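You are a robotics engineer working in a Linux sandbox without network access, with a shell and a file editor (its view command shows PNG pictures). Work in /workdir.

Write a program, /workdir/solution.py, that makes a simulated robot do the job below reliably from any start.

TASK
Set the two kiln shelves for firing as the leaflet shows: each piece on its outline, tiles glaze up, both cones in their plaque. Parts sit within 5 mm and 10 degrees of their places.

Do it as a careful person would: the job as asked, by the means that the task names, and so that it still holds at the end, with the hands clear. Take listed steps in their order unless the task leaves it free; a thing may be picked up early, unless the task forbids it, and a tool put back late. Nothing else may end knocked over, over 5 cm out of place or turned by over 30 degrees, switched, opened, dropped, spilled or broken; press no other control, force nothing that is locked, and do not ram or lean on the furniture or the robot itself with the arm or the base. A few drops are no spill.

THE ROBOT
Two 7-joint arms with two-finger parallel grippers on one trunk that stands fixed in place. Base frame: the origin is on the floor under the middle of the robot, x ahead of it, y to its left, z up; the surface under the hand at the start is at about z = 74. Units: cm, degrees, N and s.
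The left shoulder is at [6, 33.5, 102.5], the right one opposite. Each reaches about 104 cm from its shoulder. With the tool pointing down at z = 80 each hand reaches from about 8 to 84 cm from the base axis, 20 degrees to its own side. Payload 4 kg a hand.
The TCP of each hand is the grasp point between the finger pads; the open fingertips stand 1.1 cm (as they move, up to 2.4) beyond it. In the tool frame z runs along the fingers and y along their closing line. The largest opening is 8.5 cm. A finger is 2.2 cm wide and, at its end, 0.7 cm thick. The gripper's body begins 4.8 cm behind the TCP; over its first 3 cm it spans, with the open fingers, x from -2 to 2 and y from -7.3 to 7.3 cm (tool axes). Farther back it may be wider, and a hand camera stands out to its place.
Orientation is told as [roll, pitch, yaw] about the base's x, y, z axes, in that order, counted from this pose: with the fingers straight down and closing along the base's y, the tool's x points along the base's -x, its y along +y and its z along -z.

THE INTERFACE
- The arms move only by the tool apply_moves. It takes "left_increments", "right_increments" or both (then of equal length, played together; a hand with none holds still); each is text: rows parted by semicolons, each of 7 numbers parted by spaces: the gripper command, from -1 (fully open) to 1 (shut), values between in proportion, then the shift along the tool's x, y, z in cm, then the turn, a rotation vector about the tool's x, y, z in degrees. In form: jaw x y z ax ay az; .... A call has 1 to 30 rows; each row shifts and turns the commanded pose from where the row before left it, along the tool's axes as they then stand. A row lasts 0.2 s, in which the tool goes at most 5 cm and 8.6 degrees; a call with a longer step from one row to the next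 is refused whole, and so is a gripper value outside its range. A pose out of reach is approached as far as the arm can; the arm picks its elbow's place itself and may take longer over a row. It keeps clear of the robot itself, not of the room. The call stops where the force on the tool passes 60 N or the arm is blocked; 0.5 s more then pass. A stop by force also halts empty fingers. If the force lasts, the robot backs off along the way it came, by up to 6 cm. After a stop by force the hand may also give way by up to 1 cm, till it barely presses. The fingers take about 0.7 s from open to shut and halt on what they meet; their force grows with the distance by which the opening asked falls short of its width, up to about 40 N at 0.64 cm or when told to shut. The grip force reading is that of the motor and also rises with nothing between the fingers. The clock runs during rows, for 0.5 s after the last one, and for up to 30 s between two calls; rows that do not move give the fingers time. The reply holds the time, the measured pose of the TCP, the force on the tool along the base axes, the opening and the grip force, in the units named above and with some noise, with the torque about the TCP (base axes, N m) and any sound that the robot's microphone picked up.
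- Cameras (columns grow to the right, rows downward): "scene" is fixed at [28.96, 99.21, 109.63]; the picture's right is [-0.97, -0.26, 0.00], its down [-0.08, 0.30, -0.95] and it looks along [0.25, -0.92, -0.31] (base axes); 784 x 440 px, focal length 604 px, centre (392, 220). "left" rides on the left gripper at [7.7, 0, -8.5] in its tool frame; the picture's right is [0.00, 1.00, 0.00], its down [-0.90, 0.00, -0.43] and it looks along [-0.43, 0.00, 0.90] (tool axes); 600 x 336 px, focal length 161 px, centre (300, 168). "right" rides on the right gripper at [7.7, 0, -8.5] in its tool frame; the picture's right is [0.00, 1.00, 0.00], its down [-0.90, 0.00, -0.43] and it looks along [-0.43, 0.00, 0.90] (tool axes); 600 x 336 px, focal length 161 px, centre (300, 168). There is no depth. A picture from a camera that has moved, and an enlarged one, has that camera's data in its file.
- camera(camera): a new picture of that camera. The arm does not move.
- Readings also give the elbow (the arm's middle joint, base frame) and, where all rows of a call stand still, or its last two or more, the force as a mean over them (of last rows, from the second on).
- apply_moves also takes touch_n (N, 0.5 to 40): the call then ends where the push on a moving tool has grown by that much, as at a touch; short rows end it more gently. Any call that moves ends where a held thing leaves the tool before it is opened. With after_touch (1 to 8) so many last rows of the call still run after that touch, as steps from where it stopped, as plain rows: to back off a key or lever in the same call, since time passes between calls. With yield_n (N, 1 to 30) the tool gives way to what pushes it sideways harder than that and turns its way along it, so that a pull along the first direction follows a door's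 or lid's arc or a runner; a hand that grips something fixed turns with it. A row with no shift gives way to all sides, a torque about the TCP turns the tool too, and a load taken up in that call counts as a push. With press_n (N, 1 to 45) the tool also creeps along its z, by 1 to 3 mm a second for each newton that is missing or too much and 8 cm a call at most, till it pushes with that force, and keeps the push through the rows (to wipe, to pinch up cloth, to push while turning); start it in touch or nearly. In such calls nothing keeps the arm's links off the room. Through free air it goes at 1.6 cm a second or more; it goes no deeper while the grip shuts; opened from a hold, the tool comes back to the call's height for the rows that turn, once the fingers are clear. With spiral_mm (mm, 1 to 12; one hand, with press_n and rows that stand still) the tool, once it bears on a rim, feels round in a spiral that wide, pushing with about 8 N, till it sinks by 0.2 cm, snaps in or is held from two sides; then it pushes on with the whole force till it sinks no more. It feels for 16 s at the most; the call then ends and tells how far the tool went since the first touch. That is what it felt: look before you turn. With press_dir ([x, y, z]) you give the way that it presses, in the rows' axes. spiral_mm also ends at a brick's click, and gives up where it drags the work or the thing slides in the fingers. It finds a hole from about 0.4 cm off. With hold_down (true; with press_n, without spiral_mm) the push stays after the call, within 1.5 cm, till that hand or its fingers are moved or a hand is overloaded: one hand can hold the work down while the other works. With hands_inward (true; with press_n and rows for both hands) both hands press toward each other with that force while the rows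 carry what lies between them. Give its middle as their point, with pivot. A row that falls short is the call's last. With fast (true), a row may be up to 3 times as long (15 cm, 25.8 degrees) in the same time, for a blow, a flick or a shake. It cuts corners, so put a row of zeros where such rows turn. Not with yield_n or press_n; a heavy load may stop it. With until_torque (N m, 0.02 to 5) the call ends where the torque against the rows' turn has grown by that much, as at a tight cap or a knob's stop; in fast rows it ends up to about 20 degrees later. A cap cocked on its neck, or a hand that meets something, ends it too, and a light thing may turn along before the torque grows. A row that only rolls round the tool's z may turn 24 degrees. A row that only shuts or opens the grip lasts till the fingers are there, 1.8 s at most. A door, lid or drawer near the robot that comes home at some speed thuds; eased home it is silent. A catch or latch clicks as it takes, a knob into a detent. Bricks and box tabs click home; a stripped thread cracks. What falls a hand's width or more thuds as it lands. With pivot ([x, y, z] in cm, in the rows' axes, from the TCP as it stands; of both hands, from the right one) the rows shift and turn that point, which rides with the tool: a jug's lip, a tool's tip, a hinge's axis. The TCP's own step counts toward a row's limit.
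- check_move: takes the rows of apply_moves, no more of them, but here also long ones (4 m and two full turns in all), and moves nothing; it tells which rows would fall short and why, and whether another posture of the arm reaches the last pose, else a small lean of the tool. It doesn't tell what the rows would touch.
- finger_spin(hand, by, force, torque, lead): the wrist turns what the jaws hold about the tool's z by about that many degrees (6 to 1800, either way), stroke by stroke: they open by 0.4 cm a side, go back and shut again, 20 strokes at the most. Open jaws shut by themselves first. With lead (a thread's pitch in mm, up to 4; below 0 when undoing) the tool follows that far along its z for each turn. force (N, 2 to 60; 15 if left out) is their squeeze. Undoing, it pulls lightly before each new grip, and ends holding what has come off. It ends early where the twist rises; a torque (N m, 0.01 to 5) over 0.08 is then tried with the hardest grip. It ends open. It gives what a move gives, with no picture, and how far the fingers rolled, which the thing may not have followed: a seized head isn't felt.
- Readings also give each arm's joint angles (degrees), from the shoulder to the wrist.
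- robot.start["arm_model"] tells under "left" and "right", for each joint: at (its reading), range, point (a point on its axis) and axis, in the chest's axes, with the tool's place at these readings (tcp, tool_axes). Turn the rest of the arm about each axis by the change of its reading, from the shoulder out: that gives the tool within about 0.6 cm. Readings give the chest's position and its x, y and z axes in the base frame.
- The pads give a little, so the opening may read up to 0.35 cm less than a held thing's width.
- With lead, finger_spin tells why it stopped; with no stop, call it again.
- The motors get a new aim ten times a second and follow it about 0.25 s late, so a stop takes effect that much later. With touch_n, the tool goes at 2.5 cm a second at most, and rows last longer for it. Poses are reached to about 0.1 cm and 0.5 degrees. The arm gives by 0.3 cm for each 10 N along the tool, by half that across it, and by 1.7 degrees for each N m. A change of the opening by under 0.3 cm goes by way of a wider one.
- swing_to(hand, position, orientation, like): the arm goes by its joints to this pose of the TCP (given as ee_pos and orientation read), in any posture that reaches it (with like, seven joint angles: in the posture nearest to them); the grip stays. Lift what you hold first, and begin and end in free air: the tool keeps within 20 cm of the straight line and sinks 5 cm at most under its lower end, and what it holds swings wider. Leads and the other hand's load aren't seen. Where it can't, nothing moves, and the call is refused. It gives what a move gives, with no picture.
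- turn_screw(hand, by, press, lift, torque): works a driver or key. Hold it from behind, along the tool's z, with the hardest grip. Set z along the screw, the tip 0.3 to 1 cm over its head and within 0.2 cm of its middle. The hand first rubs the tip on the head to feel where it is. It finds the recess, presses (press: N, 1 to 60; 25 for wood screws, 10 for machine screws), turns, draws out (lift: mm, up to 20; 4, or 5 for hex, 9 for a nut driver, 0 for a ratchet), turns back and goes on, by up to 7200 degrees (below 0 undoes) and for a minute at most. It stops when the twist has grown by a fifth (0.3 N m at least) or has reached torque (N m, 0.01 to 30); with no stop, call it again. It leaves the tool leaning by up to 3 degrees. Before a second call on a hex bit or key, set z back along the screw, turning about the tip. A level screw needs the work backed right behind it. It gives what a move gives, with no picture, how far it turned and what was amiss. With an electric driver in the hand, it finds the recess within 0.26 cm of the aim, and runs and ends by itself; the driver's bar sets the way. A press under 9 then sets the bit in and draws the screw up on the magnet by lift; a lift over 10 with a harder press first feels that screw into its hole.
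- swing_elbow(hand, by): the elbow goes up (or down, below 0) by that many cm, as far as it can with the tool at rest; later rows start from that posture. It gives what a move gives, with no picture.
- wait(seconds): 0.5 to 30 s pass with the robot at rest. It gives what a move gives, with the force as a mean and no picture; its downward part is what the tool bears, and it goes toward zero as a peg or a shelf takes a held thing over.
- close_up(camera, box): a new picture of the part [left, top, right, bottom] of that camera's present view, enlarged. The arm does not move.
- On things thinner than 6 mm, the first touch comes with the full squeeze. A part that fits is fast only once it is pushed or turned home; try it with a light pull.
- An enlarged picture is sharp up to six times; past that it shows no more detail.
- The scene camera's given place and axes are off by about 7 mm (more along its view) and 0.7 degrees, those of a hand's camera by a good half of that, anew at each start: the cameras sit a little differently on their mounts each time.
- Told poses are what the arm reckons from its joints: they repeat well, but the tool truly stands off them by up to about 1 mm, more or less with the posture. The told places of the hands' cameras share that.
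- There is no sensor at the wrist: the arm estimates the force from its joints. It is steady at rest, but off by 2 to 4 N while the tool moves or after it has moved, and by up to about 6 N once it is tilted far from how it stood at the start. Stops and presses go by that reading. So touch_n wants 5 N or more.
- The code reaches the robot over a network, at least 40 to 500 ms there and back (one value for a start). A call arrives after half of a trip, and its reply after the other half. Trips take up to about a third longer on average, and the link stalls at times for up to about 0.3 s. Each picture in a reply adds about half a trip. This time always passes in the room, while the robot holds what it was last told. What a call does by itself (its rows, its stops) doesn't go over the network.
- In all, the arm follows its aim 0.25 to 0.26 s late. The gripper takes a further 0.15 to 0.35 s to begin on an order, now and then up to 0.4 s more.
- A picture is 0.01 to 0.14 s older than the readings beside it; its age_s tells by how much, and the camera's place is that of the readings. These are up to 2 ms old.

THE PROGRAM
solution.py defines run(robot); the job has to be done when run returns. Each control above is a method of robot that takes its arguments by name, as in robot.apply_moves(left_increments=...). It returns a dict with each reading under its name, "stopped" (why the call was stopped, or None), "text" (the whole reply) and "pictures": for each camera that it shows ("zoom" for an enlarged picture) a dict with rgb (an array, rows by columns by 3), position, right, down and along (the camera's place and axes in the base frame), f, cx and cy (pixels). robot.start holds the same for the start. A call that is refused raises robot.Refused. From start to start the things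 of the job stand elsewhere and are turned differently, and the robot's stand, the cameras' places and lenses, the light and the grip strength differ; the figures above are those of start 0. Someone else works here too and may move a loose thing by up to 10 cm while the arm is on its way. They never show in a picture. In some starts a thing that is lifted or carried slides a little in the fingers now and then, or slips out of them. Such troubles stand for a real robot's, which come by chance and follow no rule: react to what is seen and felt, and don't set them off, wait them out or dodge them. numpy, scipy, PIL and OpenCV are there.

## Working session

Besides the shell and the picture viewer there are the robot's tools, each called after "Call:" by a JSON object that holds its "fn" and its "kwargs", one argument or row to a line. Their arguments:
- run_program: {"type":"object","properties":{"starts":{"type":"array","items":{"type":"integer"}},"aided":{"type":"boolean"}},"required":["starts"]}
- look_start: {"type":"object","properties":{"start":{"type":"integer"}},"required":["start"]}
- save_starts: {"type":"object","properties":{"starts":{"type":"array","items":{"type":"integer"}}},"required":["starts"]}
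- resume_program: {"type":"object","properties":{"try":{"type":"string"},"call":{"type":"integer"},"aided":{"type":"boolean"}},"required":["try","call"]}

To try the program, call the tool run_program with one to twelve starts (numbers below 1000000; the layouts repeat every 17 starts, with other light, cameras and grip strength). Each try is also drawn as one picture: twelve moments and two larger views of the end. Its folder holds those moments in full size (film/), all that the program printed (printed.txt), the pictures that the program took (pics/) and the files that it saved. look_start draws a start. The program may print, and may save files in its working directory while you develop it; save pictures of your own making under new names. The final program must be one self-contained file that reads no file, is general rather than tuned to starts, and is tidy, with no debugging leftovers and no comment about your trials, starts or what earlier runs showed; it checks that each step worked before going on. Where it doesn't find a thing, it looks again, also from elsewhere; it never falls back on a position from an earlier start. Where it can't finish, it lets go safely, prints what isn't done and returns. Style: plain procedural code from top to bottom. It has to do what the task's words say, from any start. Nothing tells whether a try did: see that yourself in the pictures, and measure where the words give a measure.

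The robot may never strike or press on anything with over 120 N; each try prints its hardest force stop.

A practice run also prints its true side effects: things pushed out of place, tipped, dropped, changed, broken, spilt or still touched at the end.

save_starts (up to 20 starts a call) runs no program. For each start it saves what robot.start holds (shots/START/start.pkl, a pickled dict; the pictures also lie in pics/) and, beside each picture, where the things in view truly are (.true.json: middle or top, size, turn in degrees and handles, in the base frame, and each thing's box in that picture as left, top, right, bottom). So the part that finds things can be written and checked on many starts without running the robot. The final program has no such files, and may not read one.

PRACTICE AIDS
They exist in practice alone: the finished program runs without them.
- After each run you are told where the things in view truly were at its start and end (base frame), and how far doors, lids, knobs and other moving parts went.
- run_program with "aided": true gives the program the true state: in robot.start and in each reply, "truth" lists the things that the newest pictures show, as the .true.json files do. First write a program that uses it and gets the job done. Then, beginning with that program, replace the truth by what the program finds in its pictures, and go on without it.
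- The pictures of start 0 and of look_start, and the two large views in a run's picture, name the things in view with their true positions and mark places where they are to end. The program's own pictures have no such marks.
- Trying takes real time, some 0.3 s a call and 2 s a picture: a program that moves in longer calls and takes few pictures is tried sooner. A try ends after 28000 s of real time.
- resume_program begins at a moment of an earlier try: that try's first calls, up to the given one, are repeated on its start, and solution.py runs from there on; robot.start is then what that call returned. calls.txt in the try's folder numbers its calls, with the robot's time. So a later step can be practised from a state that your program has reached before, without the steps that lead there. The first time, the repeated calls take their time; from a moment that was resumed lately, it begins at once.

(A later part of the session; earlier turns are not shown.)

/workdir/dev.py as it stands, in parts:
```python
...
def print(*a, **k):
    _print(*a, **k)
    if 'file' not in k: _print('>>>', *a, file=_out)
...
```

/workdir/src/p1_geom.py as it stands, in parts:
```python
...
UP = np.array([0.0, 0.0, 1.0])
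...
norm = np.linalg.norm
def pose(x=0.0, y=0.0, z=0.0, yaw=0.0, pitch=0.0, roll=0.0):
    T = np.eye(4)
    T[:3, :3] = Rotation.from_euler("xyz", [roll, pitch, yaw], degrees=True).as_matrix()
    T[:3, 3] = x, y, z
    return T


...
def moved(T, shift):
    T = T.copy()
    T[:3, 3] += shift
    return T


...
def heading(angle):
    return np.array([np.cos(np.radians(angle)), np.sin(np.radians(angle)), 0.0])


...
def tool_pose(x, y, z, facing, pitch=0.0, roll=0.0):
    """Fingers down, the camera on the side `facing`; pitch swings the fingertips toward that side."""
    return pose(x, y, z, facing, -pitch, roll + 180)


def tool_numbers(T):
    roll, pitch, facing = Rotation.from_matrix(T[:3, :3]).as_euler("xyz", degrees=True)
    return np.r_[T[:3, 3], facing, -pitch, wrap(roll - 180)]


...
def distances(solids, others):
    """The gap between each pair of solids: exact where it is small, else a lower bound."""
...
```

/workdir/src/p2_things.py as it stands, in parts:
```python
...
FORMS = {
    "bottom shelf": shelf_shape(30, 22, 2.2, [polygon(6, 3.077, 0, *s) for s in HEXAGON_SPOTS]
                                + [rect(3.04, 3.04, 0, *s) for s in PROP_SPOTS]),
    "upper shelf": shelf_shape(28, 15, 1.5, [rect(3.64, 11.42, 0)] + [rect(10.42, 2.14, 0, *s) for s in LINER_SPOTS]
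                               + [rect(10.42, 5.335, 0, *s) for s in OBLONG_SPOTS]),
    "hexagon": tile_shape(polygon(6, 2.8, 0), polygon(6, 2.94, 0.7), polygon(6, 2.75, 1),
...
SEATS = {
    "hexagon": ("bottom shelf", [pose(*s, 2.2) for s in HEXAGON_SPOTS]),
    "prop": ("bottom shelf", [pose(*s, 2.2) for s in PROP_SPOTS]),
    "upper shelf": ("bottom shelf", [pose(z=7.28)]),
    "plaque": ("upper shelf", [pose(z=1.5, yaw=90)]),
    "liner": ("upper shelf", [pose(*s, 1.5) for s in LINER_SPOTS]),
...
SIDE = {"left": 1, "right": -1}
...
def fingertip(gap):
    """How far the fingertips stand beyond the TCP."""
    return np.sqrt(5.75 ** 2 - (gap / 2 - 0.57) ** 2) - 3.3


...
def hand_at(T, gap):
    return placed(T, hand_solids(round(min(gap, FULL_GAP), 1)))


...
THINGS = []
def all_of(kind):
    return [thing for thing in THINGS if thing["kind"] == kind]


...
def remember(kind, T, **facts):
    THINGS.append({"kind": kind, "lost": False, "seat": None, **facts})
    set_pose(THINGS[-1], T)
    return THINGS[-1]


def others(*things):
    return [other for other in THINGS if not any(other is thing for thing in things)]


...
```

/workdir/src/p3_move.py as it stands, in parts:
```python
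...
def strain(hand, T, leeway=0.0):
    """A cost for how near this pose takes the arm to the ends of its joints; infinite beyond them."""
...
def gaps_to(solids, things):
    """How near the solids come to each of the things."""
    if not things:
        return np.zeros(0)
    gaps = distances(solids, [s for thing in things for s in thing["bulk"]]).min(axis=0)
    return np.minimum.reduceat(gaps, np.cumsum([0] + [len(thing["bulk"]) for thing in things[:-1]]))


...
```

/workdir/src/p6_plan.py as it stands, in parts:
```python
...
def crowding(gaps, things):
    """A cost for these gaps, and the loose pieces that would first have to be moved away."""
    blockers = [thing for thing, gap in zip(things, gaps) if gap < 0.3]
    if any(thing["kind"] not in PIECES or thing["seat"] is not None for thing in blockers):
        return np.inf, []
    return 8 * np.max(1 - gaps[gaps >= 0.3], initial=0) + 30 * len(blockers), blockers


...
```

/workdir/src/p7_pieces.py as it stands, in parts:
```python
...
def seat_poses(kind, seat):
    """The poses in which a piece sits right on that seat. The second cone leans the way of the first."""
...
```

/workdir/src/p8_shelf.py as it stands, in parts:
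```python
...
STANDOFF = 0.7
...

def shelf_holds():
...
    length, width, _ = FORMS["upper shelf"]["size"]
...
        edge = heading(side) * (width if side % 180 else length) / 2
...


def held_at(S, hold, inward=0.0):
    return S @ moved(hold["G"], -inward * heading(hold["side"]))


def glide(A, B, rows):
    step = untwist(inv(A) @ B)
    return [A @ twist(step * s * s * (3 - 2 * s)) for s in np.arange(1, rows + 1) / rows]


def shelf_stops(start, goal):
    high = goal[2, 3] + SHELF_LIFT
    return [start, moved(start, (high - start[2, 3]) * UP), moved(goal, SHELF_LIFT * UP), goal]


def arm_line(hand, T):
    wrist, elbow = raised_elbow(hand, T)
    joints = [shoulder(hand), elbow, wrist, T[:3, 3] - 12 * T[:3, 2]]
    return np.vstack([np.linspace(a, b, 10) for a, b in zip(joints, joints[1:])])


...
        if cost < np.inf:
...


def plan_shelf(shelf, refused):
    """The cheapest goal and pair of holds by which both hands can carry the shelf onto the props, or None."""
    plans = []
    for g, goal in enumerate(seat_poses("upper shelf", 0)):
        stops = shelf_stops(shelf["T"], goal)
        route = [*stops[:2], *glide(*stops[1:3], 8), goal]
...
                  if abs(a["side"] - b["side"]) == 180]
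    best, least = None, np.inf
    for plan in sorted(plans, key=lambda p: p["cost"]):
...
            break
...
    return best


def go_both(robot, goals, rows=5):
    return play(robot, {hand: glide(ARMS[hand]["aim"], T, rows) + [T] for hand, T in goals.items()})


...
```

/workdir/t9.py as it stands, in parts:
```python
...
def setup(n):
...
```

View /workdir/my/m.png

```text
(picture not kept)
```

```bash
cd /workdir; python3 - <<'E'
s=open('src/p8_shelf.py').read()
a=s.index('def shelf_holds');b=s.index('def held_at')
s=s[:a]+'''def shelf_holds():
    """The ways to set parted fingers against a side of the shelf. Leaning, they reach a little under it."""
    length, width, _ = FORMS["upper shelf"]["size"]
    fingers = [(5, 0, 1.9), (5, 0, 1.2), (2.5, 0, 1.9), (2.5, 0, 1.2), *product([4], (9, -9), [1.7]), *product([2.5], (19, -19), [1.6])]
    for side, lean, camera, (gap, roll, depth) in product((0, 90, 180, 270), (12, 7, 2), (1, -1), fingers):
        edge = heading(side) * (width if side % 180 else length) / 2
        G = tool_pose(*edge, side + 90 + 90 * camera, camera * lean) @ pose(roll=roll)
        cost = (12 - lean) / 2 + (camera < 0) + 4 * (1.9 - depth) + (5 - gap) + abs(roll) / 8 + 2 * bool(side % 180)
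        yield {"side": side, "camera": camera, "gap": gap, "cost": cost,
               "G": G @ pose(-1.1 * camera, 0, depth - fingertip(gap))}


'''+s[b:]
a=s.index('def plan_shelf');b=s.index('def go_both')
s=s[:a]+'''def hand_options(hand, route, things):
    """The holds with which this hand can follow the shelf along the route."""
    for hold in shelf_holds():
        poses = [held_at(S, hold) for S in route]
        cost = hold["cost"] + max(strain(hand, T) for T in poses)
        if cost < np.inf:
            spots = [*poses[::3], poses[-1], *(held_at(S, hold, -STANDOFF) for S in (route[0], route[-1]))]
            near, blockers = crowding(gaps_to([s for T in spots for s in hand_at(T, hold["gap"])], things), things)
            if near < np.inf:
                yield {**hold, "cost": cost + near, "blockers": blockers, "arm": np.array([arm_line(hand, T) for T in poses])}


def plan_shelf(shelf, refused):
    """The cheapest goal and pair of holds by which both hands can carry the shelf onto the props, or None."""
    plans = []
    for g, goal in enumerate(seat_poses("upper shelf", 0)):
        stops = shelf_stops(shelf["T"], goal)
        route = [*stops[:2], *glide(*stops[1:3], 8), goal]
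        plans += [{"goal": goal, "left": a, "right": b, "cost": a["cost"] + b["cost"],
                   "name": (g, a["side"], a["camera"], b["camera"])}
                  for a, b in product(*(hand_options(hand, route, others(shelf)) for hand in SIDE))
                  if abs(a["side"] - b["side"]) == 180]
    best, least = None, np.inf
    for plan in sorted(plans, key=lambda p: p["cost"]):
        if plan["cost"] >= least:
            break
        between = norm(plan["left"]["arm"][:, :, None] - plan["right"]["arm"][:, None], axis=3).min()
        cost = plan["cost"] + 2 * max(0, 18 - between) + 10 * refused.count(plan["name"])
        if between > 11 and cost < least and distances(*(hand_at(plan[h]["G"], plan[h]["gap"]) for h in SIDE)).min() > 2:
            best, least = {**plan, "between": between}, cost
    return best


'''+s[b:]
open('src/p8_shelf.py','w').write(s)
E
cat > t7.py <<'E'
from t9 import *
def desc(r): return r and (round(float(r['cost']),1),round(float(r['between']),1),[(r[h]['side'],'in' if r[h]['camera']>0 else 'out',r[h]['gap'],np.round(tool_numbers(r[h]['G'])[[4,5]]).tolist()) for h in SIDE])
if len(sys.argv)<2:
  for n in range(17):
    U=setup(n);t=time.time();r=plan_shelf(U,[]);print(n,'%.1fs'%(time.time()-t),desc(r))
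else:
  rng=np.random.default_rng(int(sys.argv[1]));k=0
  while k<40:
    THINGS.clear();b=(rng.uniform(43,60),rng.uniform(-25,-5),74,rng.uniform(0,180));u=(rng.uniform(50,62),b[1]+rng.uniform(30,42),77.5,-90+rng.uniform(-12,25))
    B=remember('bottom shelf',pose(*b));U=remember('upper shelf',pose(*u));S=remember('stand',moved(U['T'],-3.5*UP));remember('leaflet',pose(80,0,74))
    if gaps_to(S['solids'],[B])[0]<2.5: continue
    for q in('hexagon','prop'):
        for i,P in enumerate(SEATS[q][1]): remember(q,B['T']@P,seat=i)
    if gaps_to(U['solids'],all_of('prop')+all_of('hexagon')).min()<1: continue
    k+=1;r=plan_shelf(U,[])
    if not r or r['between']<16 or r['cost']>20: print(np.round(b)[[0,1,3]],np.round(u)[[0,1,3]],desc(r))
E
python3 t7.py & python3 t7.py 1 > my/r1.txt; wait; cat my/r1.txt
```

```text
0 1.6s (4.3, 35.2, [(180, 'in', 5, [12.0, 0.0]), (0, 'in', 5, [12.0, 0.0])])
1 2.4s (11.2, 34.2, [(180, 'out', 5, [-12.0, 0.0]), (0, 'in', 2.5, [7.0, 0.0])])
2 2.3s (13.4, 19.5, [(180, 'in', 4, [12.0, -9.0]), (0, 'out', 5, [-7.0, 0.0])])
3 3.1s (16.5, 33.2, [(180, 'out', 5, [-12.0, 0.0]), (0, 'in', 2.5, [2.0, 0.0])])
4 2.6s (5.2, 35.2, [(180, 'in', 5, [12.0, 0.0]), (0, 'out', 5, [-12.0, 0.0])])
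5 2.4s (7.8, 35.2, [(180, 'in', 5, [12.0, 0.0]), (0, 'in', 5, [12.0, 0.0])])
6 2.1s (3.6, 35.2, [(180, 'in', 5, [12.0, 0.0]), (0, 'in', 5, [12.0, 0.0])])
7 2.4s (10.3, 20.9, [(180, 'in', 2.5, [12.0, -19.0]), (0, 'out', 5, [-12.0, 0.0])])
8 2.7s (7.1, 35.2, [(180, 'in', 5, [12.0, 0.0]), (0, 'in', 5, [12.0, 0.0])])
9 2.6s (3.9, 35.2, [(180, 'in', 5, [12.0, 0.0]), (0, 'in', 5, [12.0, 0.0])])
10 2.4s (7.4, 17.8, [(180, 'in', 5, [12.0, 0.0]), (0, 'out', 5, [-12.0, 0.0])])
11 2.0s (3.6, 35.2, [(180, 'in', 5, [12.0, 0.0]), (0, 'in', 5, [12.0, 0.0])])
12 2.5s (18.1, 22.6, [(270, 'in', 5, [12.0, 0.0]), (90, 'out', 2.5, [-12.0, 19.0])])
13 2.0s (3.5, 35.2, [(180, 'out', 5, [-12.0, 0.0]), (0, 'in', 5, [12.0, 0.0])])
14 2.0s (3.5, 35.2, [(180, 'in', 5, [12.0, 0.0]), (0, 'in', 5, [12.0, 0.0])])
15 2.0s (3.6, 35.2, [(180, 'in', 5, [12.0, 0.0]), (0, 'in', 5, [12.0, 0.0])])
16 3.1s (5.1, 32.0, [(180, 'in', 5, [12.0, 0.0]), (0, 'out', 5, [-12.0, 0.0])])
[49. -9. 55.] [ 55.  22. -87.] (24.7, 18.7, [(90, 'out', 2.5, [-12.0, -19.0]), (270, 'in', 4, [12.0, 9.0])])
[ 60. -20.  46.] [ 51.  13. -74.] (21.5, 17.9, [(270, 'in', 5, [12.0, 0.0]), (90, 'out', 2.5, [-2.0, 19.0])])
[ 59. -17.  53.] [ 60.  15. -75.] None
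[ 56. -16.  38.] [ 61.  14. -91.] None
```

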